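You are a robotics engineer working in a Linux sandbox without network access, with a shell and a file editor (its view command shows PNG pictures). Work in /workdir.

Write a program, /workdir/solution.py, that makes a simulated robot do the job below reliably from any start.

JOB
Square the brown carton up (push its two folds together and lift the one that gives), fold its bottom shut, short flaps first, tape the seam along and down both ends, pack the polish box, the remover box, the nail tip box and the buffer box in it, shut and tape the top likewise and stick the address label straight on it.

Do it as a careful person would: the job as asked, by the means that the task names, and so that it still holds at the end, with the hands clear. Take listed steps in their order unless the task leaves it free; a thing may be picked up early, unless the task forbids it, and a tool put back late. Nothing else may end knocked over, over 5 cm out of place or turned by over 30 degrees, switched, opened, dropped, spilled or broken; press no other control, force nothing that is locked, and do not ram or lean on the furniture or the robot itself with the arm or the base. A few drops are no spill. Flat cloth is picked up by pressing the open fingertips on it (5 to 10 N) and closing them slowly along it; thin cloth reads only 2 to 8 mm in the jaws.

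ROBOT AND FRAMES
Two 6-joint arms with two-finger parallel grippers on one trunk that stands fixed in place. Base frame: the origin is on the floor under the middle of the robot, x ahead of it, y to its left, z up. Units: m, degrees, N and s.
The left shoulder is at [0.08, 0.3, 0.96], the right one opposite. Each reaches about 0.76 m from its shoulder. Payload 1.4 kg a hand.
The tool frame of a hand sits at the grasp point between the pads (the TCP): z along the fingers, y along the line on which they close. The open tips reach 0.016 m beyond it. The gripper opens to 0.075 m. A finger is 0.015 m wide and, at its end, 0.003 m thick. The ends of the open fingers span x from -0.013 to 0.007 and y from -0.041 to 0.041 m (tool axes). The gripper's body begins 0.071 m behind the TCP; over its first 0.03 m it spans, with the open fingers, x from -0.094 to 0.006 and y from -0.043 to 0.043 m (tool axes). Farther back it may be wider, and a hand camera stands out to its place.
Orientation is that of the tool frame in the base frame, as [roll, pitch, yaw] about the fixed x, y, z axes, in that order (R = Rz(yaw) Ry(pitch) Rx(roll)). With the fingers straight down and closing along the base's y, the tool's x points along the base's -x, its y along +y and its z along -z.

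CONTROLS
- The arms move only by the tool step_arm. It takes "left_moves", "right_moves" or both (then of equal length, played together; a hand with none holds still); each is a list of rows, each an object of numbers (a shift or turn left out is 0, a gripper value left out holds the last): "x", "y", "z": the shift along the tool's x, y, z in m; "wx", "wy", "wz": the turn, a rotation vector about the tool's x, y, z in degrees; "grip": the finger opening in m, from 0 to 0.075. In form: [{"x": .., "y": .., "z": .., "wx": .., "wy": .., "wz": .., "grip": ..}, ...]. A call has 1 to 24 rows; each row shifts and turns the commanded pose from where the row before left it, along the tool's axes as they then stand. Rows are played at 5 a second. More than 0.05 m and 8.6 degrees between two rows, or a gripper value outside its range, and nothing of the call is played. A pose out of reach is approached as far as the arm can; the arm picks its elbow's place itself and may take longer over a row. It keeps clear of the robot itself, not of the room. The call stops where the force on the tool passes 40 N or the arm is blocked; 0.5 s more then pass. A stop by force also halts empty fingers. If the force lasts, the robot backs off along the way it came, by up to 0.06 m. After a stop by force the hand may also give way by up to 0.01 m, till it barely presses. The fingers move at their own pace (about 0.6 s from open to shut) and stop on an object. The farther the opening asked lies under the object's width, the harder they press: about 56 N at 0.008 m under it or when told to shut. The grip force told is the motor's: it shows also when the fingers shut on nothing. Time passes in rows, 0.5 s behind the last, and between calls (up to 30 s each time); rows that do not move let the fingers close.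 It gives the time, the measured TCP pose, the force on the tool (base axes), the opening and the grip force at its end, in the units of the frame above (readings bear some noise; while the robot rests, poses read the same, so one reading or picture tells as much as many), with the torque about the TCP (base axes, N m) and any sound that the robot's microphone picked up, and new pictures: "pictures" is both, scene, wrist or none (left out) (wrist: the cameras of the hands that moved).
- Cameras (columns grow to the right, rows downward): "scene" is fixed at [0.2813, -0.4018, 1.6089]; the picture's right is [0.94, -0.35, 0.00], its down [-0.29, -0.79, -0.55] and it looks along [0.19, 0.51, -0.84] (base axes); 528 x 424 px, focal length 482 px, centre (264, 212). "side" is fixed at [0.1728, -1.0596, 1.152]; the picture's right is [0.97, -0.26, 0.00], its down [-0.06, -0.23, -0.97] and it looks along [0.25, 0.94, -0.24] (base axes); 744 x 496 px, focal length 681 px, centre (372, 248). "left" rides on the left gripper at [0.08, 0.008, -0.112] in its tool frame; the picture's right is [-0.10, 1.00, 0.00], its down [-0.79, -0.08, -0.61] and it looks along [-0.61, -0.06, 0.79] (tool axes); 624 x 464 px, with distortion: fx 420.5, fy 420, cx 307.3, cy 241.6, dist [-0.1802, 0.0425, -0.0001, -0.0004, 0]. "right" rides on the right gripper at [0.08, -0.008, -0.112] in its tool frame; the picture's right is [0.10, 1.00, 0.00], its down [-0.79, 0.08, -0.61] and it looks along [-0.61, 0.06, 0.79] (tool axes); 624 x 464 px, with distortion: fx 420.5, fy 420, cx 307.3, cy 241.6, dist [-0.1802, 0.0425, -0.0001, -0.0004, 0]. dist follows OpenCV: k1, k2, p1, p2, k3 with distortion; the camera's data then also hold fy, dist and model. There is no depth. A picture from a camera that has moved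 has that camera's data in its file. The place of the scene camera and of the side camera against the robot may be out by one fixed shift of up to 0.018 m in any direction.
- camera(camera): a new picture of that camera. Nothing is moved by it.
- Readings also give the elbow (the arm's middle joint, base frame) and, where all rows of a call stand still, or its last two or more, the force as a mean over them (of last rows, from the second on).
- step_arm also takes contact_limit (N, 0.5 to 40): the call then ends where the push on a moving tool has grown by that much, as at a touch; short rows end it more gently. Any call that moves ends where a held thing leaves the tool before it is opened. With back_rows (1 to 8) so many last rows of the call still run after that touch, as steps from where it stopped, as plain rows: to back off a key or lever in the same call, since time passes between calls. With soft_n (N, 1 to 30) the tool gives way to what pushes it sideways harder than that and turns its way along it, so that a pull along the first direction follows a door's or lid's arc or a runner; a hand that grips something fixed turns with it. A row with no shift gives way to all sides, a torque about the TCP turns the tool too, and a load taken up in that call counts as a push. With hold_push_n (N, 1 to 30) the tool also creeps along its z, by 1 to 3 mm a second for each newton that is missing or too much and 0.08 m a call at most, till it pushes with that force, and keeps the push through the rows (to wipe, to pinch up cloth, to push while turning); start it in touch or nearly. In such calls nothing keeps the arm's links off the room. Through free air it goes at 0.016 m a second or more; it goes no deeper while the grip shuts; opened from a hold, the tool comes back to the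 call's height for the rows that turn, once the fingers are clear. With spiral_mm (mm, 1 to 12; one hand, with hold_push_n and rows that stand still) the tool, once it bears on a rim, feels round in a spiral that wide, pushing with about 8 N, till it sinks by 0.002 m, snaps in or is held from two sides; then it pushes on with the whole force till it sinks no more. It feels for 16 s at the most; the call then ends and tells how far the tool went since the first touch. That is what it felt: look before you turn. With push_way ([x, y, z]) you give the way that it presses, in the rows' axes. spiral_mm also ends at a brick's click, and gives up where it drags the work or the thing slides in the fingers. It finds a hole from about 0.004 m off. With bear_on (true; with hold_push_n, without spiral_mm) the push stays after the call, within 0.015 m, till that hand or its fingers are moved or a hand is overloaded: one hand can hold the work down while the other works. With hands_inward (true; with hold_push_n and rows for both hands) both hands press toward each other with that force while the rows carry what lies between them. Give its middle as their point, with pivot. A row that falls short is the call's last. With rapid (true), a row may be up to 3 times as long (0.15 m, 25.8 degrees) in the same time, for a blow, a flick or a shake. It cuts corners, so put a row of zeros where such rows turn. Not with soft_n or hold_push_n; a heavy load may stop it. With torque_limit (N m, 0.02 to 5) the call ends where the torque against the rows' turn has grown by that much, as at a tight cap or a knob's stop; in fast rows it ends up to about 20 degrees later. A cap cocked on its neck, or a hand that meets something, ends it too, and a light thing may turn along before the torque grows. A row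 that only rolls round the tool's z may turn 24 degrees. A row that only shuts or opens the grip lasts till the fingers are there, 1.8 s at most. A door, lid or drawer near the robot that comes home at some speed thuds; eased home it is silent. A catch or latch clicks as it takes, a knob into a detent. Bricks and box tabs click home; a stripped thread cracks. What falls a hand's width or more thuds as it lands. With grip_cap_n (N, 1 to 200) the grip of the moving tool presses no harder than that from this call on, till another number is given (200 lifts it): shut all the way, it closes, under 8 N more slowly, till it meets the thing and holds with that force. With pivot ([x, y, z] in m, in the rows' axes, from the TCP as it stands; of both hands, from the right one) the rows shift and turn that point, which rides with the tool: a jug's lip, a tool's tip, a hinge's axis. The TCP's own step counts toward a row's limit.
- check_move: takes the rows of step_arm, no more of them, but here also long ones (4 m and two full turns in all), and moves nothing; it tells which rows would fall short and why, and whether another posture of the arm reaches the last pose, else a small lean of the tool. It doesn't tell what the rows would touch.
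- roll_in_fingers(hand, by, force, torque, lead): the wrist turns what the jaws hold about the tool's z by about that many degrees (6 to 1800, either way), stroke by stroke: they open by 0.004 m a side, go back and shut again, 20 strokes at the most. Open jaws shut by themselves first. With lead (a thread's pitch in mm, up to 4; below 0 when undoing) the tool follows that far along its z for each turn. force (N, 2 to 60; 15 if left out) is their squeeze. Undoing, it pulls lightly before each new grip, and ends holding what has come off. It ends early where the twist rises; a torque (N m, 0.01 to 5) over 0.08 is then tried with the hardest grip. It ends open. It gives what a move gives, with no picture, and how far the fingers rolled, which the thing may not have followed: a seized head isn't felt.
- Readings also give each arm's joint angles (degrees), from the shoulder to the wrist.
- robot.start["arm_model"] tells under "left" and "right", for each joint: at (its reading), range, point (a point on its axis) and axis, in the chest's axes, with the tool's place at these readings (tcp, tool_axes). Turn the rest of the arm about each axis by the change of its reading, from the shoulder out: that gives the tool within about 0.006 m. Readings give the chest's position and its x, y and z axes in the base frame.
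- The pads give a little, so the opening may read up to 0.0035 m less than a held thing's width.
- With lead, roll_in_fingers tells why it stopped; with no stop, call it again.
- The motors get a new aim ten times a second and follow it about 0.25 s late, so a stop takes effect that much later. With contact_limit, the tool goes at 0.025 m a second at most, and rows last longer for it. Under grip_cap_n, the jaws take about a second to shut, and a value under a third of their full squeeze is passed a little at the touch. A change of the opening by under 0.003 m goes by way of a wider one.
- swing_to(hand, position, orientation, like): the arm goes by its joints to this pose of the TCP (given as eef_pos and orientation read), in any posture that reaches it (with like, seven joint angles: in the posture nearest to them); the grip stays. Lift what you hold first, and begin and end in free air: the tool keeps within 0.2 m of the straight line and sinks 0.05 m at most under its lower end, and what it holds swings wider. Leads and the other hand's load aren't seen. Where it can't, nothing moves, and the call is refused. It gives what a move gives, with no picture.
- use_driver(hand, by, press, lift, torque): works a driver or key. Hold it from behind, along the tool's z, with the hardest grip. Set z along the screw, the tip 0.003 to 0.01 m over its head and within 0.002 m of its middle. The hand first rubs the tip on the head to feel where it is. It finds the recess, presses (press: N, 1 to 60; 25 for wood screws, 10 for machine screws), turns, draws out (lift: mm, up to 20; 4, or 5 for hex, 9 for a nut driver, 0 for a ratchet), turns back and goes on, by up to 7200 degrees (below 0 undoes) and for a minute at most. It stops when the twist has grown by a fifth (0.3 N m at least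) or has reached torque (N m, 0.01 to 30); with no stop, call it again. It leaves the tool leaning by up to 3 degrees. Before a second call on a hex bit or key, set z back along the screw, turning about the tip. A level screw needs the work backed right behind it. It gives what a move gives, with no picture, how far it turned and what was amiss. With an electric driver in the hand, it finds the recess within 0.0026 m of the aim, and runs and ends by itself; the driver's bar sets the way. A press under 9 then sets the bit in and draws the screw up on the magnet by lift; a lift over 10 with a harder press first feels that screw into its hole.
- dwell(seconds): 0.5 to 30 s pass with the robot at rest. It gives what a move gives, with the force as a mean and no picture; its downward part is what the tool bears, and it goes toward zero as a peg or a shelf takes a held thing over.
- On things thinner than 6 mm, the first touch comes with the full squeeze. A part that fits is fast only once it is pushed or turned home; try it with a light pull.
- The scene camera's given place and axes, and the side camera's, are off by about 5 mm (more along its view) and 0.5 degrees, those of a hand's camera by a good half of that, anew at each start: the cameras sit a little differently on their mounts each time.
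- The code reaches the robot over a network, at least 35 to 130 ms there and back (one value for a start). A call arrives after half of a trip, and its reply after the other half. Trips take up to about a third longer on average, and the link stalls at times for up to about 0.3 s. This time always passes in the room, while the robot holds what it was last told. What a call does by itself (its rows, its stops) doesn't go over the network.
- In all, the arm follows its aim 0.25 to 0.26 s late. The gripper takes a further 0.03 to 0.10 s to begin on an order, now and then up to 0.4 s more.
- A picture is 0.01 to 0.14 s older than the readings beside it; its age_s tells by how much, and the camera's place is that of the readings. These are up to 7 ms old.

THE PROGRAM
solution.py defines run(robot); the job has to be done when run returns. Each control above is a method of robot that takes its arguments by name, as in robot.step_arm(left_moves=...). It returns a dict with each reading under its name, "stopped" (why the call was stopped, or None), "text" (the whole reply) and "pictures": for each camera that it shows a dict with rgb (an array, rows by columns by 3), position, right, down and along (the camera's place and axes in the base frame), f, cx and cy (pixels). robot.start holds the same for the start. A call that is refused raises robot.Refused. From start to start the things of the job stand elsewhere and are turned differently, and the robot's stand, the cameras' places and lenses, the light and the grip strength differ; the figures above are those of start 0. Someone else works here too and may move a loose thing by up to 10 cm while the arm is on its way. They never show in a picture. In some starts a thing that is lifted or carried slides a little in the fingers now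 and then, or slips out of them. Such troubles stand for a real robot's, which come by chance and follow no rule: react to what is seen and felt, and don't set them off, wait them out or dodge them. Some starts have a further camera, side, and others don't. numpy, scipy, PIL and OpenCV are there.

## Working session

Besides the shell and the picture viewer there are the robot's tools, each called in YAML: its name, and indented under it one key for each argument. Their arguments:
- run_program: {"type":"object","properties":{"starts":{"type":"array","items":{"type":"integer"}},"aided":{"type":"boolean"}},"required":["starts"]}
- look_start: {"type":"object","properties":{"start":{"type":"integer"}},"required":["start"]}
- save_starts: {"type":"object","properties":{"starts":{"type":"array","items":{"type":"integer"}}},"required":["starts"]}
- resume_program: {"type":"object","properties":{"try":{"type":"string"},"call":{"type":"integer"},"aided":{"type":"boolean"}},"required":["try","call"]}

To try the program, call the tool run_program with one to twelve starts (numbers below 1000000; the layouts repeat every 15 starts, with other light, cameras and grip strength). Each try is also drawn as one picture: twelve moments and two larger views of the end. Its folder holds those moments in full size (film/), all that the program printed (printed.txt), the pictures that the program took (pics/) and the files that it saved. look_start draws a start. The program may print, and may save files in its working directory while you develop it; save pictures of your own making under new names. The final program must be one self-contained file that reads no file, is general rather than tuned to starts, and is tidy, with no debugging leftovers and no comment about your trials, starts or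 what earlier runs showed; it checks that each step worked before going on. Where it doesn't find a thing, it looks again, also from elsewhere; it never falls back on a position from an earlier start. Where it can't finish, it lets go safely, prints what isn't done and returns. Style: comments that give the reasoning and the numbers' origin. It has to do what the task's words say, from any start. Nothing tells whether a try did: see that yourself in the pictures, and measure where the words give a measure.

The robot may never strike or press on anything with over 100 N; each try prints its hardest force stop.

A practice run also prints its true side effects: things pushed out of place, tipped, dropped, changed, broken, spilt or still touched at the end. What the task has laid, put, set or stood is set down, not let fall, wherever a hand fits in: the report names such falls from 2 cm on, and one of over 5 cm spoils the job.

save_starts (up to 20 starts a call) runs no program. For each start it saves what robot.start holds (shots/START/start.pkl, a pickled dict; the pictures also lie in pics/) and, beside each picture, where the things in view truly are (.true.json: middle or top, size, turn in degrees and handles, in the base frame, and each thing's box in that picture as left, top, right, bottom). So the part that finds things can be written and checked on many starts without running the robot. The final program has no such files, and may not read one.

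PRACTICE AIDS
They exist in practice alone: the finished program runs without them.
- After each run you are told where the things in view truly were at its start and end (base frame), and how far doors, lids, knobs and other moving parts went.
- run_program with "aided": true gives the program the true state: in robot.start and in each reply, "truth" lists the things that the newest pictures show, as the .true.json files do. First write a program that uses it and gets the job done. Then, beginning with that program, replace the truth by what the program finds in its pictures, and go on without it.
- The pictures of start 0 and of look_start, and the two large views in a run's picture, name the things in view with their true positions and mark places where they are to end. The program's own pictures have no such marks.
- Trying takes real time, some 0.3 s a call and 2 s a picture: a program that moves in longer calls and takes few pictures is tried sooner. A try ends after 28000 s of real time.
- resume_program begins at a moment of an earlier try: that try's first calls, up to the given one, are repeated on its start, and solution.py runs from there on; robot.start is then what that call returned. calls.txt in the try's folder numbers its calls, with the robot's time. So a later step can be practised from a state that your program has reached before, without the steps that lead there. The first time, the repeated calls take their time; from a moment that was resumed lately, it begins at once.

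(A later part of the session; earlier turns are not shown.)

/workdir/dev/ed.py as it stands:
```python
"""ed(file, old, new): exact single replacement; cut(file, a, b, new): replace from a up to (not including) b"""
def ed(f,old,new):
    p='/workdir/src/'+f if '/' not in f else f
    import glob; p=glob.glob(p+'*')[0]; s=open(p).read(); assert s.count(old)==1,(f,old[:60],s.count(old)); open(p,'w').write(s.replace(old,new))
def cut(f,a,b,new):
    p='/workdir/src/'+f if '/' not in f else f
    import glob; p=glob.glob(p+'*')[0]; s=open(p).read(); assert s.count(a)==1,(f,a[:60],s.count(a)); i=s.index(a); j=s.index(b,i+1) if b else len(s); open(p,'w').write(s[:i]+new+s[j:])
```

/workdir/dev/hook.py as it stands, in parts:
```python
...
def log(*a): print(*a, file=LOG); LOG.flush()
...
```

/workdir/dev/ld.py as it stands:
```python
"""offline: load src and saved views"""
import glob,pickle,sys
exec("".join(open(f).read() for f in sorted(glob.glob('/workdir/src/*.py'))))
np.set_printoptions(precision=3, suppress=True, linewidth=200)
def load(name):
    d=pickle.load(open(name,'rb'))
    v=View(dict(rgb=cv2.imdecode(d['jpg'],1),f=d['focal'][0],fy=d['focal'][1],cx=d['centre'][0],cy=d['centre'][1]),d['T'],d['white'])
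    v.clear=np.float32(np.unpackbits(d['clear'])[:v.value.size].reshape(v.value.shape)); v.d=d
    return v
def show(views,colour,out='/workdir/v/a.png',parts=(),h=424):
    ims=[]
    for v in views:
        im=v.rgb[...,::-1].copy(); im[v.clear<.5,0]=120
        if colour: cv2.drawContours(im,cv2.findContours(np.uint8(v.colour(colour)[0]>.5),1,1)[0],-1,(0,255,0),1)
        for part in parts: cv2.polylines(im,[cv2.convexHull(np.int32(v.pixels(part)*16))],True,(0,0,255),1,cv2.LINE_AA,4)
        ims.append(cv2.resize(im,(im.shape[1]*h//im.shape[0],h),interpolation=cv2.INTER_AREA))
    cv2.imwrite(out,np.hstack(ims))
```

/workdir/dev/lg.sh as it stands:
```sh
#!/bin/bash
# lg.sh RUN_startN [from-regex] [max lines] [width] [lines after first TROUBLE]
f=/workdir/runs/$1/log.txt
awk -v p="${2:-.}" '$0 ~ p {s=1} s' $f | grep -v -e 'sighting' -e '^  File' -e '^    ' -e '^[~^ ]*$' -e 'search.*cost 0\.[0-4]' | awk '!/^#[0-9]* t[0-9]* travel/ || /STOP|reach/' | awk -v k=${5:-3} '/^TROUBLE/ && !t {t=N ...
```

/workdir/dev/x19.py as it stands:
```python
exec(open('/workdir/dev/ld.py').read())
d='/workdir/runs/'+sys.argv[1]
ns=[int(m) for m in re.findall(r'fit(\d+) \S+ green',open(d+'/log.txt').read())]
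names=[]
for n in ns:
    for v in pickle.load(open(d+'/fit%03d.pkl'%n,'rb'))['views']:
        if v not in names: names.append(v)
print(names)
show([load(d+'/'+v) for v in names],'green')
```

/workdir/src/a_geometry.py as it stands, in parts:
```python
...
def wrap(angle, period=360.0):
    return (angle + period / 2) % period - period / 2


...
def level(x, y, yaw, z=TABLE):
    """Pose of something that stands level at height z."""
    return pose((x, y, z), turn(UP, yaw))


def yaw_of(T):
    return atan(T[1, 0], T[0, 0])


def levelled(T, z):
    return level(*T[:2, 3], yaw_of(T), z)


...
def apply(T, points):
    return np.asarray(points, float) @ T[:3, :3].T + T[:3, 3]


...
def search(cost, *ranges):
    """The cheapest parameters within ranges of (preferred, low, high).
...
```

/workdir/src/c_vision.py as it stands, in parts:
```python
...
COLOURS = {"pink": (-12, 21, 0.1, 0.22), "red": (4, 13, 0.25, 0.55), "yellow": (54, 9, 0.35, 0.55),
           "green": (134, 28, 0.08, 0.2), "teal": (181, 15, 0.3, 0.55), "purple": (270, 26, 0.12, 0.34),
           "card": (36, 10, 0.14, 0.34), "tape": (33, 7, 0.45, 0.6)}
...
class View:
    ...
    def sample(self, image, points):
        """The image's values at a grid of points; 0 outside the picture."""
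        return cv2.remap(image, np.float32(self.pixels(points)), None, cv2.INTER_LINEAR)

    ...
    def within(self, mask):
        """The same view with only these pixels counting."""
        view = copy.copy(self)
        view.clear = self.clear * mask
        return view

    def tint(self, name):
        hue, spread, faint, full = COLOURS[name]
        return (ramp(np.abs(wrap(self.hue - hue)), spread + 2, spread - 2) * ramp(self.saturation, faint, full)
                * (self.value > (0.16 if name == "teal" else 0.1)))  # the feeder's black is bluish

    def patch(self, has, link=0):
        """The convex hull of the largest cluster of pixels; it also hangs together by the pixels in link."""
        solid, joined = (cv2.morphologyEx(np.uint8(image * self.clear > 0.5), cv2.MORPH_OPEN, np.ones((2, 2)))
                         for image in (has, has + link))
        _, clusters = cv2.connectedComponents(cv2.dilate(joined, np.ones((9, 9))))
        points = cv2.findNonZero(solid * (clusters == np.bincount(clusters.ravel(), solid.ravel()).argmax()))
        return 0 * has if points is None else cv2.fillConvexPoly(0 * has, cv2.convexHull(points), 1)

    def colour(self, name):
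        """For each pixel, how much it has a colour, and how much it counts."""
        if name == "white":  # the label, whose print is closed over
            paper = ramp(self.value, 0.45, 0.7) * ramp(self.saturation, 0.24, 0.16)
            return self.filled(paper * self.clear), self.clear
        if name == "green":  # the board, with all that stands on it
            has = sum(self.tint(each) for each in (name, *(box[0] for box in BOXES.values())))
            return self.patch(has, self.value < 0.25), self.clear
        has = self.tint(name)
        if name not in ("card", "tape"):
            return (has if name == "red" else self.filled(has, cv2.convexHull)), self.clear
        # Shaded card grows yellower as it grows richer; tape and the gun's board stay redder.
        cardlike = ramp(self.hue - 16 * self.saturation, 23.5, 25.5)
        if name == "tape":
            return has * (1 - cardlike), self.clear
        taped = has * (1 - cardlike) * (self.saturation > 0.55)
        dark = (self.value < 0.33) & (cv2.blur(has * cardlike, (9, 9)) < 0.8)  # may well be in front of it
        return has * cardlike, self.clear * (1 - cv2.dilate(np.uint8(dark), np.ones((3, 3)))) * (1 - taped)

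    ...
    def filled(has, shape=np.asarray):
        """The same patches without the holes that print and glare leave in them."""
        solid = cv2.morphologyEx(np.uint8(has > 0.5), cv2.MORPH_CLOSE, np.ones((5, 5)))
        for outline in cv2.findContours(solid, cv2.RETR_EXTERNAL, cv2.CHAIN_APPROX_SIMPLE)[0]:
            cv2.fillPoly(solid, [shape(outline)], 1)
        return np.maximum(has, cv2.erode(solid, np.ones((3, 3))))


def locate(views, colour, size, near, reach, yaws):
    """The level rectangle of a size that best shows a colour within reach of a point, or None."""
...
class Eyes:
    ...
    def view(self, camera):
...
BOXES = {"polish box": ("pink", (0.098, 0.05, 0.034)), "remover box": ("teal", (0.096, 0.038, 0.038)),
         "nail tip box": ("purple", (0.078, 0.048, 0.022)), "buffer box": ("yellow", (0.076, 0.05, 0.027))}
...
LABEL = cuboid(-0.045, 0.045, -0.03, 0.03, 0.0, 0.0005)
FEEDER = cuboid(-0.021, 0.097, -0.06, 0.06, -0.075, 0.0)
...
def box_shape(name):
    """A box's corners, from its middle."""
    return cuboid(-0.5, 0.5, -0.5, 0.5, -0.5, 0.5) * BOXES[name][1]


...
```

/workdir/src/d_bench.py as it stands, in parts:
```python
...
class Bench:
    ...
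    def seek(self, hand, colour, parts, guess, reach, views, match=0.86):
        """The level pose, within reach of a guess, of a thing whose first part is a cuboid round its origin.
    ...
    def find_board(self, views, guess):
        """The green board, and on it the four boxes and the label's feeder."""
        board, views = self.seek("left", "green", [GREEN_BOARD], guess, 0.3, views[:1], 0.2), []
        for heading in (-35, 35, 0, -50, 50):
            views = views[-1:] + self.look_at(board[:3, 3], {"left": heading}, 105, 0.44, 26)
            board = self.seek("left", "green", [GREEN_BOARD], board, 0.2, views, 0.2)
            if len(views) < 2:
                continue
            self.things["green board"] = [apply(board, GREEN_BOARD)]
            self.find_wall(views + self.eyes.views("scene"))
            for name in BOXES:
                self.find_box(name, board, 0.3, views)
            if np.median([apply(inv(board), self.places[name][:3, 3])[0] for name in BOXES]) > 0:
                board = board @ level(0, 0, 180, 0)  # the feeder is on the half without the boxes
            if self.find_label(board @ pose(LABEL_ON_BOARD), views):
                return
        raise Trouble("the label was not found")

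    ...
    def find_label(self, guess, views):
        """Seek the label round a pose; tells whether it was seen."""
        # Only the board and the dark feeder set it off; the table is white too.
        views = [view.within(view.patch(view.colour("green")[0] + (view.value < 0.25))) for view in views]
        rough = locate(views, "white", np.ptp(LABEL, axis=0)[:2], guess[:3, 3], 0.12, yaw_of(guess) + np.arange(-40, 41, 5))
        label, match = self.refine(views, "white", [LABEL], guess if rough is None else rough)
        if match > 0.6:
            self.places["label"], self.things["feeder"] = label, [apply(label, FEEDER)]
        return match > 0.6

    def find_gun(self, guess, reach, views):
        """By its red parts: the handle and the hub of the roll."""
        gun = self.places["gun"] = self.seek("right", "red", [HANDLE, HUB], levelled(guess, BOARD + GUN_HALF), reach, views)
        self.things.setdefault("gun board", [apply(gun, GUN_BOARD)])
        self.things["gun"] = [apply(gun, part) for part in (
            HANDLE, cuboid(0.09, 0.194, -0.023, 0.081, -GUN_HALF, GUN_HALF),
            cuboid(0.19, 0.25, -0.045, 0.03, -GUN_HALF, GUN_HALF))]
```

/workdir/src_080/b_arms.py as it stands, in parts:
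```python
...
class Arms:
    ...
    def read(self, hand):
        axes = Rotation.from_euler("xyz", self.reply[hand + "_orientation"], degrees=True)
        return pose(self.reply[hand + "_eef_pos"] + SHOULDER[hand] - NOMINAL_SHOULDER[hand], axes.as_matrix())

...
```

View /workdir/v/a.png

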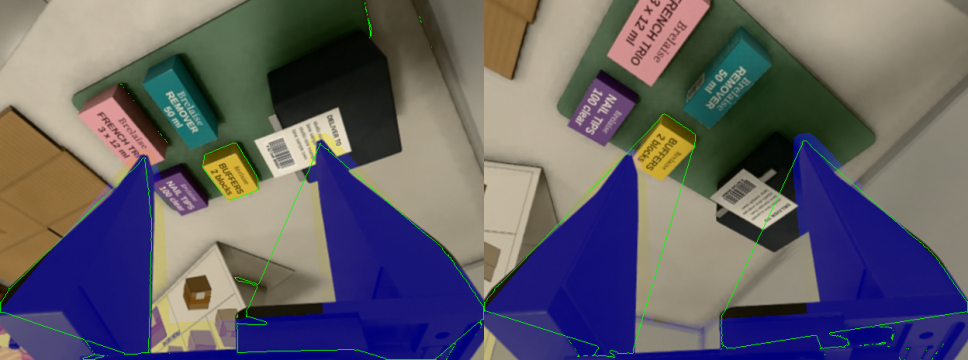

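```bash
cd /workdir; cat > /tmp/e3.py <<'E'
exec(open('/workdir/dev/ed.py').read())
ed('c_','self.filled(has, cv2.convexHull))','self.filled(has * self.clear, cv2.convexHull))')
ed('c_','"teal": (181, 15, 0.3, 0.55)','"teal": (181, 15, 0.16, 0.36)')
E
python3 /tmp/e3.py; (python3 dev/x20.py 080 > /tmp/a.txt &  python3 dev/x20.py 076 > /tmp/b.txt; wait); cut -c1-500 /tmp/a.txt /tmp/b.txt
cat > dev/x22.py <<'E'
"""replay find_board on saved views"""
exec(open('/workdir/dev/ld.py').read())
class Stop(Exception): pass
for d in sorted(sum((glob.glob('/workdir/runs/%s_start*'%a) for a in sys.argv[1:]),[])):
    t=open(d+'/log.txt').read(); names=[]
    for n in re.findall(r'fit(\d+) \S+ green',t):
        names+=[v for v in pickle.load(open(d+'/fit%03d.pkl'%int(n),'rb'))['views'] if v not in names]
    vs=[load(d+'/'+v) for v in names]; true=re.search(r'find_label.*true \(\[(\S+), (\S+), \S+\], (\S+)\)',t)
    class B(Bench):
        def __init__(s): s.q=[]; s.things={}; s.places={}; s.v=vs[1:]; s.eyes=s
        def views(s,*a): return vs[:1]
        def look_at(s,*a,**k):
            if not s.v: raise Stop
            return [s.v.pop(0)]
        def refine(s,*a):
            r=Bench.refine(*a); s.q+=['%s%.2f'%(a[1][0],r[1])]*(a[1] in('green','white')); return r
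        def find_box(s,name,guess,reach,views): s.places[name]=s.seek('left',BOXES[name][0],[box_shape(name)],levelled(guess,.76),reach,views,.5)
    b=B(); K=vs[0].d['K']
    try: b.find_board(vs[:1],level(K[0,3],K[1,3]+.37,0)); L=b.places['label']; r=np.round([*(1000*(L[:2,3]-np.float64(true.groups()[:2]))),wrap(yaw_of(L)-float(true.group(3)))]) if true else ''
    except Stop: r='STOP'
    print(d[14:],' '.join(b.q),r)
E
python3 dev/x22.py 076 080
```

```text
pink 48 old m [0.82 1.  ] err [2.9 7.3] new [0.85 1.  ] [2.7 4.9 9.7] again 7
    080/30:65(m1.00 1 -> m0.85 nan) 080/30:68(m0.95 18 -> m0.99 10) 080/32:72(m0.63 21 -> m0.60 nan) 080/33:65(m0.74 10 -> m0.80 nan) 080/36:32(m0.75 6 -> m0.79 nan) 080/39:32(m0.75 1 -> m0.85 nan) 080/41:32(m0.83 8 -> m0.84 nan) 080/44:32(m0.81 2 -> m0.83 nan)
teal 87 old m [0.51 0.95] err [ 5.1 40.9] new [0.9 1. ] [3.4 5.1 8.7] again 9
    080/35:115(m0.42 10 -> m0.74 nan) 080/41:82(m0.66 4 -> m0.83 nan) 080/41:98(m0.67 3 -> m0.83 nan) 080/41:99(m0.78 40 -> m0.84 nan) 080/41:114(m0.67 2 -> m0.83 nan) 080/43:72(m0.49 14 -> m0.64 nan) 080/43:77(m0.50 15 -> m0.64 nan) 080/43:82(m0.47 16 -> m0.65 nan) 080/43:87(m0.48 16 -> m0.65 nan)
purple 39 old m [0.9 1. ] err [2.  5.6] new [0.94 1.  ] [ 2.5  4.7 35. ] again 2
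    080/31:83(m0.94 35 -> m0.95 35) 080/36:34(m0.80 10 -> m0.85 nan) 080/39:34(m0.80 1 -> m0.83 nan)
yellow 35 old m [0.88 0.99] err [2.2 4.6] new [0.93 1.  ] [2.3 3.9 9.1] again 1
    080/37:104(m1.00 9 -> m1.00 9) 080/41:35(m0.85 5 -> m0.85 nan)
pink 35 old m [0.87 1.  ] err [3.2 4.7] new [0.94 1.  ] [2.8 3.9 6.4] again 3
    076/18:65(m0.69 3 -> m0.81 nan) 076/21:32(m0.75 7 -> m0.77 nan) 076/21:68(m0.65 31 -> m0.66 nan)
teal 34 old m [0.84 0.96] err [3.4 7.5] new [0.95 1.  ] [2.8 4.8 7. ] again 1
    076/19:73(m1.00 4 -> m0.85 nan)
purple 38 old m [0.91 1.  ] err [2.2 4.5] new [0.93 1.  ] [2.  4.  5.3] again 2
    076/17:78(m0.33 22 -> m0.46 nan) 076/21:34(m0.80 9 -> m0.85 nan)
yellow 35 old m [0.88 0.99] err [2.2 4.4] new [0.93 1.  ] [ 2.4  4.  11.9] again 0
    076/29:86(m0.74 19 -> m1.00 12)
076_start15 g0.46 g0.46 g0.83 g0.82 g0.98 g0.98 w0.94 [-4. -0. 90.]
076_start16 g0.57 g0.85 g1.00 g1.00 g0.91 g0.91 w0.88 [-5.  0. 90.]
076_start17 g0.53 g0.84 g0.93 g0.92 g0.88 g0.88 w0.93 [-4.  3. 91.]
076_start18 g1.00 g1.00 g1.00 g1.00 g0.74 g0.71 w0.95 [-2.  2. 89.]
076_start19 g1.00 g1.00 g0.88 g0.88 g0.93 g0.93 w0.73 [-6. -4. 89.]
076_start20 g0.81 g0.80 g0.92 g0.92 g0.94 g0.94 w0.79 [-2.  1. 91.]
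076_start21 g0.25 g0.97 g1.00 g1.00 g0.97 g0.97 w0.83 [-2.  0. 91.]
076_start22 g0.43 g0.89 g1.00 g1.00 g0.97 g0.97 w0.86 [-3.  3. 91.]
076_start23 g0.47 g0.47 g0.85 g0.85 g0.88 g0.88 w0.94 [-3.  0. 89.]
076_start25 g0.47 g0.47 g0.89 g0.89 g0.91 g0.92 w0.97 [-3.  1. 90.]
076_start27 g0.47 g0.47 g0.90 g0.90 g0.94 g0.94 w0.74 [-4. -2. 88.]
076_start29 g1.00 g1.00 g0.70 g0.78 g0.85 g0.85 w0.73 [-3. -0. 88.]
080_start30 g0.99 g0.99 g0.79 g0.80 g0.96 g0.96 w0.95 [-3.  0. 90.]
080_start31 g0.44 g0.87 g1.00 g1.00 g0.91 g0.91 w0.91 [-5.  1. 90.]
080_start32 g0.33 g1.00 g0.97 g0.97 g0.88 g0.88 w0.94 [-5.  1. 90.]
080_start33 g1.00 g1.00 g1.00 g1.00 g0.79 g0.75 w0.95 [-2.  2. 89.]
080_start35 g0.81 g0.80 g0.90 g0.90 g0.91 g0.91 w0.78 [-2.  0. 90.]
080_start36 g0.36 g0.85 g0.95 g0.95 g0.93 g0.93 w0.83 [-3. -1. 90.]
080_start37 g0.35 g0.36 g1.00 g1.00 g0.97 g0.97 w0.93 [-3.  1. 89.]
080_start39 g0.32 g0.60 g0.85 g0.85 g0.81 g0.81 w0.93 [-1.  2. 90.]
080_start41 g0.88 g0.89 g0.38 g0.45 g0.34 g0.38 w0.65 [181.  40.   6.]
080_start42 g1.00 g1.00 g0.89 g0.88 g0.94 g0.94 w0.80 [-4. -0. 90.]
080_start43 g0.96 g0.96 g0.88 g0.88 g0.89 g0.89 w0.78 [-4.  0. 90.]
080_start44 g0.60 g1.00 g0.72 g0.84 g0.92 g0.92 w0.81 [-2.  0. 90.]
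```

```bash
cd /workdir; python3 dev/x19.py 080_start41; python3 - <<'E'
exec(open('/workdir/dev/ld.py').read())
v=load('/workdir/runs/080_start41/view038_left.pkl')
for p in ((50,150),(70,230),(60,25),(120,80),(100,330)): print(p,v.hue[p],v.saturation[p],v.value[p])
E
```

```text
['view034_scene.pkl', 'view038_left.pkl', 'view040_left.pkl']
(50, 150) 216.30165 0.14692318 0.31881028
(70, 230) 209.2506 0.2160664 0.20627588
(60, 25) 147.59346 0.2127766 0.5743829
(120, 80) 152.07535 0.2025811 0.53471476
(100, 330) 143.91191 0.22674237 0.5106793
```

View /workdir/v/a.png

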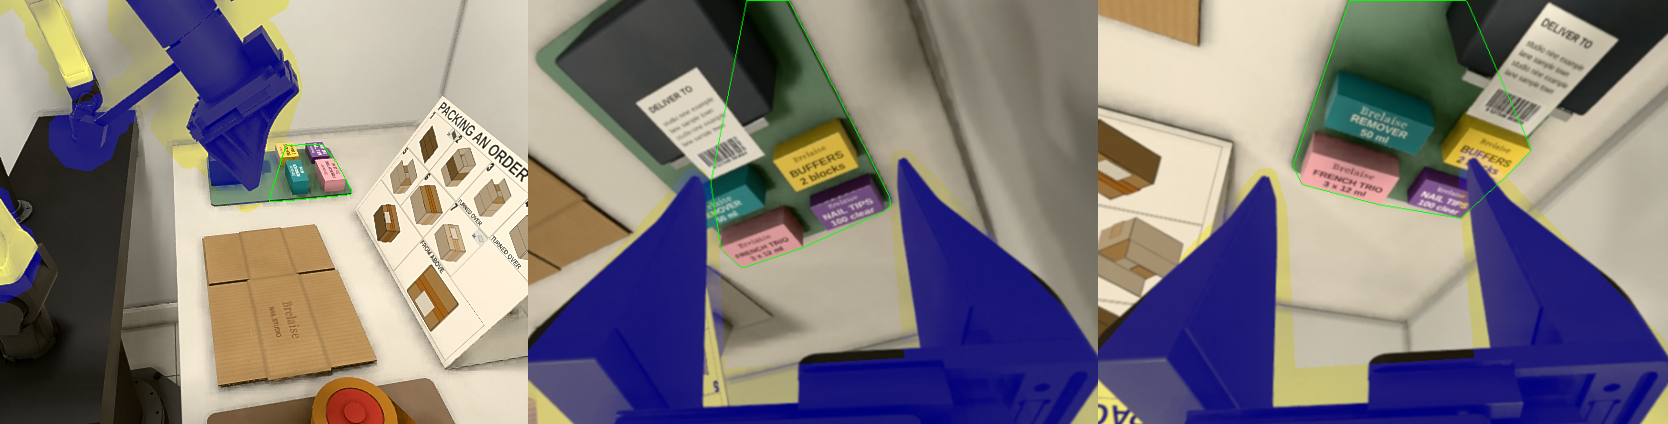

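```bash
cd /workdir; cat > /tmp/e3.py <<'E'
exec(open('/workdir/dev/ed.py').read())
ed('c_','self.patch(has, self.value < 0.25)','self.patch(has, self.value < 0.42)')
ed('d_','board, 0.2, views, 0.2)','board, 0.2, views, 0.66)')
cut('d_','''        # Only the board and the dark feeder set''','    def find_gun','''        # Only the board and the dark feeder set it off; the table is white too.
        framed = [view.within(view.patch(view.colour("green")[0] + (view.value < 0.25))) for view in views]
        rough = locate(framed, "white", np.ptp(LABEL, axis=0)[:2], guess[:3, 3], 0.12, yaw_of(guess) + np.arange(-40, 41, 5))
        label, match = self.refine(framed, "white", [LABEL], guess if rough is None else rough)
        beside = apply(label, [[(x, y, 0) for x in np.linspace(0, 0.08, 9)] for y in (-0.045, 0.045)])
        shades = np.concatenate([view.sample(view.value, beside)[view.sample(view.clear, beside) > 0.9] for view in views])
        seen = match > 0.6 and np.sum(shades < 0.55) > 0.7 * len(shades)
        if seen:
            self.places["label"], self.things["feeder"] = label, [apply(label, FEEDER)]
        return seen

''')
E
python3 /tmp/e3.py; python3 dev/x22.py 076 080 | cut -c1-70 | paste - -
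```

```text
076_start15 g0.46 g0.46 g0.83 g0.82 g0.98 g0.98 w0.94 [-4. -0. 90.]	076_start16 g0.57 g0.85 g1.00 g1.00 g1.00 g1.00 w0.88 [-5.  0. 90.]
076_start17 g0.53 g0.84 g0.93 g0.92 g0.88 g0.88 w0.93 [-4.  3. 91.]	076_start18 g1.00 g1.00 g1.00 g1.00 g1.00 g1.00 w0.96 [-1.  2. 90.]
076_start19 g1.00 g1.00 g0.88 g0.88 g0.93 g0.93 w0.73 [-6. -4. 89.]	076_start20 g0.81 g0.80 g0.92 g0.92 g0.94 g0.94 w0.79 [-2.  1. 91.]
076_start21 g0.25 g0.97 g1.00 g1.00 g0.97 g0.97 w0.83 [-2.  0. 91.]	076_start22 g0.43 g0.89 g1.00 g1.00 g0.97 g0.97 w0.86 [-3.  3. 91.]
076_start23 g0.47 g0.47 g0.85 g0.85 g0.88 g0.88 w0.94 [-3.  0. 89.]	076_start25 g0.47 g0.47 g0.89 g0.89 g0.91 g0.92 w0.97 [-3.  1. 90.]
076_start27 g0.47 g0.47 g0.90 g0.90 g0.94 g0.94 w0.74 [-4. -2. 88.]	076_start29 g1.00 g1.00 g0.70 g0.78 g0.85 g0.85 w0.73 [-3. -0. 88.]
080_start30 g0.99 g0.99 g0.79 g0.80 g0.96 g0.96 w0.95 [-3.  0. 90.]	080_start31 g0.21 g0.14 g0.40 g1.00 g1.00 g1.00 w0.92 [-5.  1. 90.]
080_start32 g0.33 g1.00 g0.97 g0.97 g0.88 g0.88 w0.94 [-5.  1. 90.]	080_start33 g1.00 g1.00 g1.00 g1.00 g1.00 g1.00 w0.96 [-2.  1. 90.]
080_start35 g0.81 g0.80 g0.90 g0.90 g0.91 g0.91 w0.78 [-2.  0. 90.]	080_start36 g0.36 g0.85 g0.95 g0.95 g0.93 g0.93 w0.83 [-3. -1. 90.]
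080_start37 g0.35 g0.36 g1.00 g1.00 g0.97 g0.97 w0.93 [-3.  1. 89.]	080_start39 g0.32 g0.60 g0.85 g0.85 g0.81 g0.81 w0.93 [-1.  2. 90.]
080_start41 g0.88 g0.89 g0.85 g0.85 g0.73 g0.73 w0.95 [-4.  4. 88.]	080_start42 g1.00 g1.00 g0.89 g0.88 g0.94 g0.94 w0.80 [-4. -0. 90.]
080_start43 g0.96 g0.96 g0.88 g0.88 g0.89 g0.89 w0.78 [-4.  0. 90.]	080_start44 g0.60 g1.00 g0.72 g0.84 g0.92 g0.92 w0.81 [-2.  0. 90.]
```

```bash
cd /workdir; sed -n 1,77p src/e_square.py; sed -n 131,157p src/e_square.py; sed -n 176,385p src/e_square.py
```

```text
# ---------------------------------------------------------------------------------------------
# The job.
# ---------------------------------------------------------------------------------------------

# The tape's line from left to right: the left wall, the two halves of the seam and the right wall.
# Each stretch is rolled toward the carton's edge, where it does no harm if the roller slips over.
STRETCHES = ((END + 0.05, END + 0.005), (-0.005, END - 0.002), (-0.003, 0.003 - END), (-END - 0.054, -END - 0.007))
# The gun's (preferred, least, most) tilt at their ends: beyond these it touches the carton or the left hand.
TILTS = (((8, -10, 14), (14, -10, 20)), ((30, 10, 55), (35, 10, 55)),
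         ((45, 38, 60), (45, 38, 60)), ((56, 48, 70), (56, 48, 70)))
OFF_TAPE, ON_TAPE = -0.06, -0.018  # where, across the seam, the left hand holds the carton down
CLAMPS = (-45, -75, -25), (32, 15, 38), (32, 15, 38), (0.5, -1, 1)  # the ranges of how in clamping
LONG_FLAP = {"left": FAR, "right": NEAR}  # which hand folds which


def lying(wall, angle):
    """The lying carton whose lowest wall has its middle at that pose."""
    return Carton(*apply(wall, (0, -WIDTH / 2 * cos(angle), 0))[:2], yaw_of(wall), angle, lying=True)


def on_folds(wall, angle, how, force=0.0, out=0.0, up=(0.0, 0.0)):
    """Shut fingers with one corner of their tips on the lying carton's folds, between its two layers.

    how is their place along the folds, then both hands' outward leans, then their dips.
    """
    along, leans, dips = how[0], how[1:3], how[3:]
    places = (vec(along, LENGTH / 2 + CARD * sin(angle) + out, CARD),
              vec(along, -LENGTH / 2 - WIDTH * cos(angle) - out, CARD + WIDTH * sin(angle)))
    ways = (vec(0, -max(cos(angle), 0.4), 0), vec(0, max(cos(angle), 0.4), -sin(angle)))
    stance = {}
    for i, (hand, s) in enumerate(SIDE.items()):
        axes = leaning(s * leans[i], dips[i]) @ turn(UP, -8 * s)
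        T = wall @ tip_pose(places[i] + up[i] * UP, axes, APEX - 0.002 * s * Y)
        stance[hand] = pushing(hand, T, force * wall[:3, :3] @ ways[i])
    return stance


def spread_for(carton):
    """The fingers' opening to clamp it with: wide to keep it square, until its shut bottom does that."""
    return 0.075 if carton.values[4:].max() < 60 else 0.03


def clamping(carton, spot, angle, how, force=0.0, out=0.0, up=0.0):
    """Both open hands with their tips on the end walls of a carton that is tipped by an angle over a spot.

    how is the hands' first roll about the line between them, their dips, and how high they hold the lying
    carton as a share of what its walls allow: held high, it keeps their cameras above the things beside it.
    """
    roll, *dips, high = how
    before, after = (state.frame[2, 3] - TABLE for state in (carton, carton.tipped()))
    middle = spot @ pose((before * cos(angle) + after * sin(angle) + up) * UP, turn(Y, angle))
    half = spread_for(carton) / 2
    across, along = high * (WIDTH / 2 * sin(carton.corner) - 0.018 + half * sin(roll)), 0.036 - half * cos(roll)
    above = vec(-along, 0, across) if carton.lying else vec(-across, 0, along)
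    stance = {}
    for (hand, s), dip in zip(SIDE.items(), dips):
        T = middle @ tip_pose(above + s * (END + out) * Y, turn(Y, how[0]) @ hand_axes(-90 * s, dip), HEEL)
        stance[hand] = pushing(hand, T, -s * force * spot[:3, 1], HEEL)
    return stance


def by_short_flaps(carton, dip, up=0.0):
    """Both hands with a short flap between their fingers."""
    return {hand: carton.flap(side) @ tip_pose((CARD / 2, 0, 0.045 + up), hand_axes(-90 * SIDE[hand], dip))
            for hand, side in zip(SIDE, (LEFT, RIGHT))}


def by_long_flap(carton, hand, angle, dip, back=0.0):
    """A hand with the end of its long flap between the fingers, which lie in the flap's plane.

    The wrist is then bent about as far as it goes, so a hand that draws back turns with its arm.
    """
    T = carton.flap(LONG_FLAP[hand], angle) @ tip_pose((CARD / 2, 0.081, 0.039), hand_axes(-90, dip))
    return {hand: tip_pose(apply(T, TIP - back * UP), turn(UP, 160 * back * SIDE[hand]) @ T[:3, :3])}

def on_ends(spot, how, force=0.0, out=0.0, up=0.0):
    """Shut fingers on the middles of the shut carton's end walls; how is both hands' leans, then their dips."""
    return {hand: pushing(hand, spot @ tip_pose((0, s * (END + 0.003 + out), 0.06 + up), leaning(s * lean, dip), APEX),
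                          -s * force * spot[:3, 1], APEX) for (hand, s), lean, dip in zip(SIDE.items(), how[:2], how[2:])}


def box_hold(name, behind, dip):
    """A hand's pose in a box's frame, with the fingertips 0.015 down its sides."""
    return tip_pose((-behind, 0, BOXES[name][1][2] / 2 - 0.015), hand_axes(0, dip))


def way_in(carton, name):
    """A box's poses from over the flaps down to its place.

    The gripper only fits into the carton crosswise, off the ends, and so near the near wall that its
    camera stays outside. So the boxes make two stacks, the two tall ones below.
    """
    heights, index = [size[2] for _, size in BOXES.values()], list(BOXES).index(name)
    z = 2 * CARD + 0.001 + heights[index] / 2 + (heights[3 - index] if index > 1 else 0)
    y = 0.037 if index in (0, 3) else -0.037
    over = CARD + HEIGHT + FLAP + heights[index] / 2
    return [carton.spot @ pose(place, turn(Y, tilt)) for place, tilt in (
        ((0, y, over + 0.022), -12), ((0, y, over - 0.01), -6), ((-0.014, y, over - 0.045), 0), ((-0.014, y, z), 0))]


class Job(Bench):

    # ----- squaring up

    def square_up(self):
        """Push the folds together while the right one, which gives, is lifted; then set the creases."""
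        arms = self.arms
        for attempt, higher in enumerate((0, 0.001, -0.001, 0.002, 0, 0.003, -0.002)):
            try:
                for _ in range(3):
                    if not self.make_room():
                        break
                self.open_folds(higher, min(6 + 1.5 * attempt, 9))
            except Trouble:
                arms.move({hand: shifted(arms.at(hand), 0.005 * s * Y + 0.05 * UP) for hand, s in SIDE.items()})
            self.see_carton(corner=30)
            if self.carton.corner > 55:
                return
        raise Trouble("the carton does not stay open")

    def lowest_wall(self):
        corner = self.carton.corner if self.carton.corner > 5 else 2.0  # flat, its layers gape by 2 degrees
        return self.carton.spot @ pose((0, WIDTH / 2 * cos(corner), 0)), corner

    def opened_spot(self):
        """Where to slide the carton as it rises: there it can be bent on, and then be turned over."""
        blocks, (x, y, yaw) = self.blocks(), self.work_spot()

        def cost(*place):
            wall = level(*place)
            return self.crowding(lying(wall, 135)) + self.crowding(lying(wall, 70)) + self.strain(
                [on_folds(wall, 95, (0, 14, 14, 70, 70)), clamping(lying(wall, 90), wall, 0, (-50, 36, 36, 1))], blocks)

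        return level(*search(cost, (x + 0.02, x - 0.08, x + 0.08), (y - 0.05, y - 0.18, y + 0.03), (yaw, yaw - 15, yaw + 15)))

    def plan_opening(self, freedom):
        """Where within so many m to begin opening the carton, where to end, how to hold it, and the cost."""
        (start, _), blocks, end = self.lowest_wall(), self.blocks(), self.opened_spot()
        crowded = self.crowding(lying(start, 2))

        def cost(x, y, yaw, *how):
            wall = start @ level(x, y, yaw, 0)
            stances = [on_folds(wall, 2, how, out=0.008), on_folds(end, 95, how)]
            return (self.strain(stances, blocks) + lack(min(apply(T, APEX)[0] for T in stances[0].values()) - self.edge, 0.03)
                    + max(0.0, self.crowding(lying(wall, 2)) - crowded))

        best = search(cost, *[(0, -k * freedom, k * freedom) for k in (1, 0.5, 200)],
                      (0, -0.03, 0.03), (14, 11, 15), (14, 11, 15), (84, 58, 88), (84, 58, 88))
        return start @ level(*best[:3], 0), end, best[3:], cost(*best)

    def make_room(self):
        """Where things are in the way of opening it, slide the flat carton aside between upright fingers.

        Tells whether it did.
        """
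        goal, _, _, cost = self.plan_opening(0.1)
        if self.carton.corner > 5 or self.plan_opening(0.0)[-1] < cost + 0.5:
            return False

        def plan():
            start, blocks = self.lowest_wall()[0], self.blocks("gun board", "green board")
            how = search(lambda *how: self.strain([on_folds(wall, 2, how, out=0.007) for wall in (start, goal)], blocks),
                         (0, -0.035, 0.035), (0, -14, 5), (0, -14, 5), (84, 55, 88), (84, 55, 88))
            return on_folds(start, 2, how, out=0.008, up=(0.09, 0.09)), start, how

        start, how = self.approach(plan, both(0.0))
        low = (-0.002, -0.005)
        self.arms.move(on_folds(start, 2, how, out=0.008, up=(0.015, 0.01)), speed=0.1)
        self.arms.move(on_folds(start, 2, how, out=0.008, up=low), on_folds(start, 2, how, 4, up=low),
                       on_folds(goal, 2, how, 4, up=low), on_folds(goal, 2, how, out=0.006),
                       on_folds(goal, 2, how, out=0.006, up=(0.03, 0.03)), speed=0.04)
        self.carton = lying(goal, 2)
        self.see_carton()
        return True

    def open_folds(self, higher, effort):
        """The flat walls have a lever of only 3 mm, and only if both pushes act between the two layers.

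        So the fingers' heights are measured from where they feel the table.
        """
        arms = self.arms

        def plan():
            wall, end, how, _ = self.plan_opening(0.0)
            return on_folds(wall, self.lowest_wall()[1], how, out=0.008, up=(0.09, 0.09)), wall, end, how

        wall, end, how = self.approach(plan, both(0.0))
        corner, up = self.lowest_wall()[1], vec(0, 0)
        arms.move(on_folds(wall, corner, how, out=0.008, up=(0.015, 0.01)), speed=0.1, rest=1)
        arms.settle(on_folds(wall, corner, how, out=0.008, up=(0.015, 0.01)))
        if corner == 2:
            on_table = 0.0007 - vec(CARD, CARD + WIDTH * sin(2))
            arms.move(on_folds(wall, 2, how, out=0.008, up=on_table - 0.005), speed=0.03, rest=1)
            expected = on_folds(wall, 2, how, out=0.008, up=on_table)
            felt = [(apply(arms.at(hand), APEX) - apply(expected[hand], APEX))[2] for hand in SIDE]
            up = np.clip(felt - (BOARD - TABLE) * (np.array(felt) > 0.003), -0.004, 0.003) + (0, higher)  # or a board

        def too_wide(angle):
            """By how much the fingers are farther apart than the folds would be at that angle."""
            return (np.linalg.norm(apply(arms.at("left"), APEX) - apply(arms.at("right"), APEX))
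                    - math.sqrt(LENGTH ** 2 + WIDTH ** 2 + 2 * LENGTH * WIDTH * cos(max(angle, corner))))

        def rise(*angles):
            """effort is the force that bends the creases with the walls upright; it grows as the lever shrinks."""
            arms.move(*[on_folds(wall, a, how, min(effort / sin(a), 16 + 2 * effort), up=up + (0.008 * ramp(a, 50, 70), 0))
                        for a in np.maximum(angles, corner)], rest=2)
            return too_wide(angles[-1])

        arms.move(*[on_folds(wall, corner, how, out=out, up=up) for out in (0.008, -0.004)],
                  on_folds(wall, corner, how, 7, up=up), speed=0.03, rest=1)
        if too_wide(2) < -0.02 or rise(2, 3, 4, 5, 6, 7, 8) < -0.05:
            raise Trouble("a finger slid over its fold")
        if abs(rise(9, 10, 11, 12, 13.5, 15, 17, 20, 23, 26, 30, 35, 40)) > 0.012:
            arms.move(on_folds(wall, 6, how, 3, up=up))
            raise Trouble("the fold did not give")
        rise(50, 60, 70)
        wall = shifted(wall, min(0.0, end[1, 3] - wall[1, 3]) * Y)  # first away from the green board's edge
        rise(70)
        wall = end
        effort += np.clip(rise(70, 80, 90) / 0.006 + 0.7, 0, 5)  # the two arms give 0.006 m per N
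        rise(97)

        # The creases spring back by some 50 degrees, so they are bent on to their stop at 135.
        # The right finger bears down meanwhile, for the table to hold the carton by friction.
        def over(angle, down, lift=0.0):
            T = on_folds(wall, angle, how, up=up + lift)["right"]
            return {"right": pushing("right", T, wall[:3, :3] @ (0, down / 4, -down))}

        arms.move(over(100, 1.4 * effort), {"left": on_folds(wall, 90, how, out=0.015, up=(0.05, 0))["left"]})
        self.carton = lying(wall, 97)
        self.park("left")
        arms.move(*[over(a, 1.1 * effort) for a in range(107, 136, 7)], over(136, 10), rest=12)
        arms.move(*[over(a, 1) for a in range(135, 89, -9)], over(90, 0, 0.05))
        self.carton = lying(wall, 84)

    # ----- turning over

    def turn_over(self, **unsure):
        """Turn the carton a quarter turn away from the robot, and see that it did turn."""
        for attempt in range(5):
            old = self.carton
            try:
                self.carry(self.plan_tipping, 90, 9 + 2 * attempt)
            except Trouble:
                self.back_off()
            here = old.at(self.carton.spot)
            self.carton = here.tipped()
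            self.see_carton(or_else=[here], **unsure)
            if self.carton.lying != old.lying:
                return
        raise Trouble("the carton does not turn over")

    def plan_tipping(self):
        """Where to set the carton down after a quarter turn, and how to hold it."""
        blocks, carton, new, (x, y, yaw) = self.blocks(), self.carton, self.carton.tipped(), self.work_spot()

        def cost(x, y, yaw, *how):
            spot = level(x, y, yaw)
            later = self.strain([clamping(new, spot, 0, (-45, 35, 35, 0.8))], blocks) if new.lying else 0.0  # it is turned again
            return later + self.crowding(new.at(spot), 0.07) + self.strain(
                [clamping(carton, blend(carton.spot, spot, angle / 90), angle, how, out=out)
                 for angle, out in ((0, 0.025), (0, 0), (50, 0), (90, 0), (90, 0.02))], blocks, None, spread_for(carton))

        best = search(cost, (x + 0.02 * new.lying, x - 0.12, x + 0.08), (y, y - 0.15, y + 0.05), (yaw, yaw - 20, yaw + 20), *CLAMPS)
        return level(*best[:3]), best[3:]

    def carry(self, plan_way, angle, squeeze):
        """Lift the carton between all four fingertips, which keeps it square, roll it by an angle and set it down.

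        plan_way() gives the spot for that and how to hold it.
        """
        def plan():
            spot, how = plan_way()
            wide = 0.012 + 0.07 * abs(cos(self.carton.corner))
            return clamping(self.carton, self.carton.spot, 0, how, out=wide + 0.015, up=0.02), spot, how, wide

        spot, how, wide = self.approach(plan, both(spread_for(self.carton)))
        arms, old = self.arms, self.carton
        arms.move(*[clamping(old, old.spot, 0, how, *each) for each in ((0, wide), (0, 0), (squeeze, 0))], speed=0.04, rest=3)
        if abs(np.linalg.norm(apply(arms.at("left"), HEEL) - apply(arms.at("right"), HEEL)) - 2 * END + 0.005) > 0.013:
            raise Trouble("the carton is not between the fingers")
        self.carton = (old.tipped() if angle else old).at(spot)
        arms.move(*[clamping(old, blend(old.spot, spot, share), share * angle, how, squeeze, up=0.015)
                    for share in np.linspace(0, 1, 19)], speed=0.1)
        arms.move(clamping(old, spot, angle, how, squeeze), speed=0.03, rest=2)
        arms.move(*[clamping(old, spot, angle, how, out=out) for out in (0, 0.02)], speed=0.04)

    def lift_to(self, spot):
        """Set the standing carton at a spot, unless it is there."""
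        def plan():
            return spot, self.choose(lambda *how: [clamping(self.carton, each, 0, how, out=0.025) for each in (self.carton.spot, spot)],
                                     *CLAMPS, opening=spread_for(self.carton))

        if not self.stands_at(spot):
            self.carry(plan, 0, 9)
            self.see_carton(flaps=10)

    def stands_at(self, spot):
        return distance(spot, self.carton.spot) < 0.012 and abs(twist(spot, self.carton.spot)[2]) < 5

    def work_spot(self):
        """Where both hands reach the carton best: near the robot's middle, facing between the arms."""
        x, y = search(lambda x, y: self.crowding(Carton(x, y + 0.03, -10, 90)),
                      (max(self.edge + 0.14, 0.36), self.edge + 0.13, self.edge + 0.26), (0.0, -0.3, 0.0))
        return x, y, sum(atan(y - shoulder[1], x - shoulder[0]) for shoulder in SHOULDER.values()) / 2

    def stand_bottom_up(self):
        self.turn_over(corner=15, flaps=5)

    def stand_upright(self):
        self.turn_over(flaps=5)
        self.turn_over(flaps=8)
```

```bash
cd /workdir; python3 - <<'E'
exec(open('/workdir/dev/ld.py').read())
v=load(glob.glob('/workdir/runs/080_start31/view034_scene.pkl')[0])
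has=sum(v.tint(each) for each in ('green', *(box[0] for box in BOXES.values())))
show([v],'green'); a=cv2.imread('/workdir/v/a.png')
b=np.uint8(np.dstack([(v.value<.42)*v.clear,np.minimum(has,1)*v.clear,0*has])*255)
cv2.imwrite('/workdir/v/a.png',np.hstack([a,b]))
E
```

```text
(no output)
```

View /workdir/v/a.png

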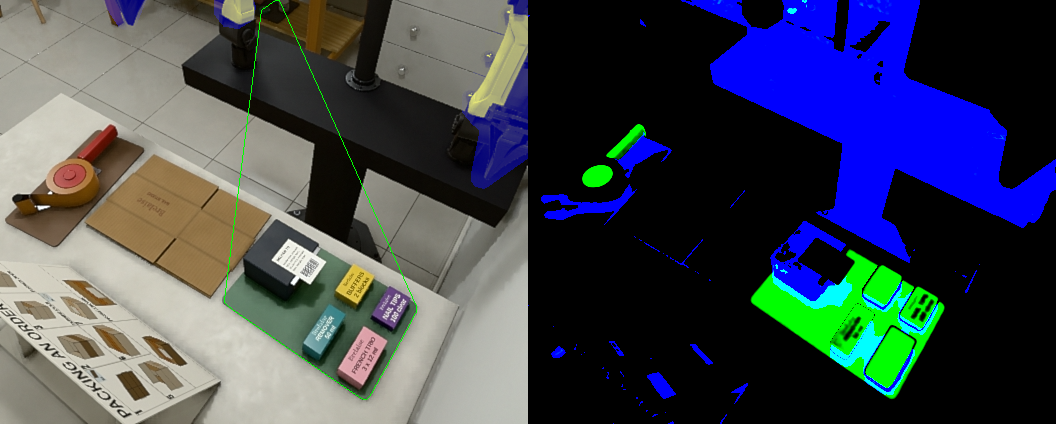

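```bash
cd /workdir; dev/lg.sh 080_start37 '^== survey' 70 190 45 | grep -v -e fit -e '^==' | head -60
```

```text
#1 survey:1040 L[.345 .193 .948] R[.323 -.1 .972] | C[.532 -.19 .746] y23 p0 w2 
#2 follow:849 L[.362 .353 1.106] R[.362 -.353 1.105] | C[.531 -.19 .746] y23 p-0 w2 
#6 follow:849 L[.347 -.133 .876] | C[.532 -.19 .747] y23 p-0 w2 
#8 follow:849 L[.348 -.155 .846] 
#10 follow:849 L[.416 -.07 .881] 
#12 follow:849 L[.426 -.018 .843] | C[.532 -.19 .747] y23 p0 r-1 w2 
#14 follow:849 L[.518 .014 .848] | C[.532 -.19 .747] y23 p-0 w2 
#16 follow:849 L[.487 .02 .887] 
#18 follow:849 L[.362 .353 1.106] | C[.531 -.19 .746] y23 p-0 w2 
#19 follow:849 R[.457 -.087 .906] e[5 5 1] | C[.532 -.19 .747] y23 p-0 w2 
#22 follow:849 R[.373 -.089 .855] e[-7 -6 0] 
#25 follow:849 R[.446 -.193 .921] e[10 4 1] 
#28 follow:849 R[.355 -.251 .846] e[-12 -3 4] 
#31 follow:849 R[.466 -.317 .876] | C[.532 -.19 .747] y23 p-1 w2 
#33 follow:849 R[.52 -.271 .906] e[16 2 3] | C[.531 -.19 .746] y23 p-0 w2 
#36 follow:849 R[.357 -.352 1.115] e[-4 1 9] | C[.531 -.19 .746] y23 p-0 w2 
#42 follow:848 L[.411 .295 1.052] 
#43 follow:849 L[.439 .201 .967] w75 | C[.532 -.191 .746] y23 p1 r1 w2 
#45 follow:849 L[.411 .29 .983] w75 | C[.531 -.19 .746] y23 p-0 w2 
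#47 follow:849 L[.422 .164 .973] w75 | C[.532 -.19 .746] y23 p0 w2 
#50 follow:848 R[.388 -.395 1.041] e[4 -2 2] | C[.532 -.191 .746] y23 p1 r1 w2 
#51 follow:849 R[.392 -.445 .996] w75 | C[.532 -.19 .747] y23 p-1 w2 
#53 follow:848 L[.464 .093 .913] w75 R[.514 -.424 .942] w75 | C[.532 -.191 .747] y23 p-0 w2 
#54 follow:849 L[.484 -.003 .835] R[.637 -.358 .845] e[6 -3 0] | C[.532 -.19 .747] y23 p-1 w2 STOP stopped in row 7 (right hand): the arm was blocked; the commanded pose is now the measured 
#58 open_folds:1397 L[.486 -.003 .761] R[.633 -.356 .765] e[-1 0 4] F[4 -2 0] | C[.532 -.19 .746] y23 p-0 w2 
#59 open_folds:1401 L[.486 -.003 .741] e[0 -1 4] F[-3 2 8] R[.633 -.355 .742] e[-1 0 4] 
#60 open_folds:1417 L[.502 -.027 .751] e[-3 9 -8] R[.613 -.327 .754] | C[.538 -.204 .747] y21 p0 r1 w2 
TROUBLE open_folds:1420 a finger slid over its fold
#61 square_up:1323 L[.503 -.022 .8 ] R[.614 -.332 .808] e[1 1 4] F[4 0 0] | C[.541 -.204 .747] y20 p0 w2 
#62 follow:848 L[.455 -.054 .85 ] R[.563 -.353 .872] e[1 -1 4] | C[.541 -.204 .747] y20 p-0 w2 
#63 follow:849 L[.388 -.067 .922] w75 R[.49 -.37 .934] w75 | C[.541 -.204 .746] y20 p0 w2 
#67 follow:848 L[.421 -.054 .874] w75 R[.539 -.383 .893] F[-5 2 0] w75 
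#68 follow:849 L[.456 -.033 .835] R[.585 -.391 .845] | C[.541 -.205 .747] y20 p0 r1 w2 
#72 follow:848 L[.426 -.056 .875] R[.54 -.395 .897] e[0 0 5] | C[.541 -.204 .746] y20 p0 r1 w2 
#73 follow:849 L[.398 -.07 .922] w75 R[.492 -.391 .932] w75 | C[.541 -.204 .746] y20 p0 w2 
#77 follow:849 L[.456 -.033 .834] w75 R[.584 -.39 .842] w75 | C[.541 -.205 .747] y20 p0 r1 w2 
#78 open_folds:1397 L[.456 -.034 .759] w75 R[.59 -.381 .776] e[0 10 15] F[0 4 12] w74 | C[.541 -.204 .746] y20 p0 w2 
#79 open_folds:1398 R[.593 -.379 .772] e[3 12 12] F[1 4 15] w74 | C[.541 -.204 .746] y20 p1 w2 
#80 open_folds:1401 L[.455 -.034 .748] e[-1 -1 12] F[-1 4 19] w75 R[.599 -.373 .76 ] e[8 18 23] F[-1 8 26] w73 | C[.541 -.204 .746] y20 p1 w2 
#81 open_folds:1417 L[.475 -.063 .758] e[1 4 1] w75 R[.587 -.362 .759] e[15 0 5] w75 | C[.541 -.204 .746] y20 p0 w2 
TROUBLE open_folds:1420 a finger slid over its fold
#82 square_up:1323 L[.475 -.058 .807] w75 R[.592 -.367 .807] e[5 -1 -1] F[4 -2 0] w75 | C[.541 -.204 .747] y20 p-0 w2 
#83 follow:849 L[.398 -.069 .919] w75 R[.496 -.388 .93 ] e[4 0 0] w75 | C[.541 -.204 .746] y20 p0 w2 
#87 follow:848 L[.425 -.055 .874] w75 R[.547 -.393 .888] e[4 0 0] w75 
#88 follow:849 L[.457 -.033 .833] R[.586 -.391 .836] e[4 -1 0] | C[.541 -.205 .747] y20 p0 r1 w2 
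#92 open_folds:1397 L[.457 -.034 .76 ] R[.598 -.393 .762] e[7 -1 3] | C[.541 -.204 .746] y20 p0 w2 
#93 open_folds:1398 R[.592 -.392 .759] F[-4 1 0] 
#94 open_folds:1401 L[.455 -.034 .74 ] e[-1 0 4] F[-2 4 7] R[.591 -.393 .738] 
#95 open_folds:1417 L[.461 -.045 .745] e[-13 21 -12] F[-2 6 2] R[.585 -.384 .744] e[13 -21 0] F[-2 -4 0] | C[.542 -.204 .748] y20 p0 w2 
#96 open_folds:1419 L[.46 -.036 .747] e[-54 107 -87] R[.588 -.393 .738] e[75 -105 -36] | C[.544 -.208 .746] y17 p0 w2 STOP stopped in row 12 (left hand): the arm was blocked (hand on somethi
```

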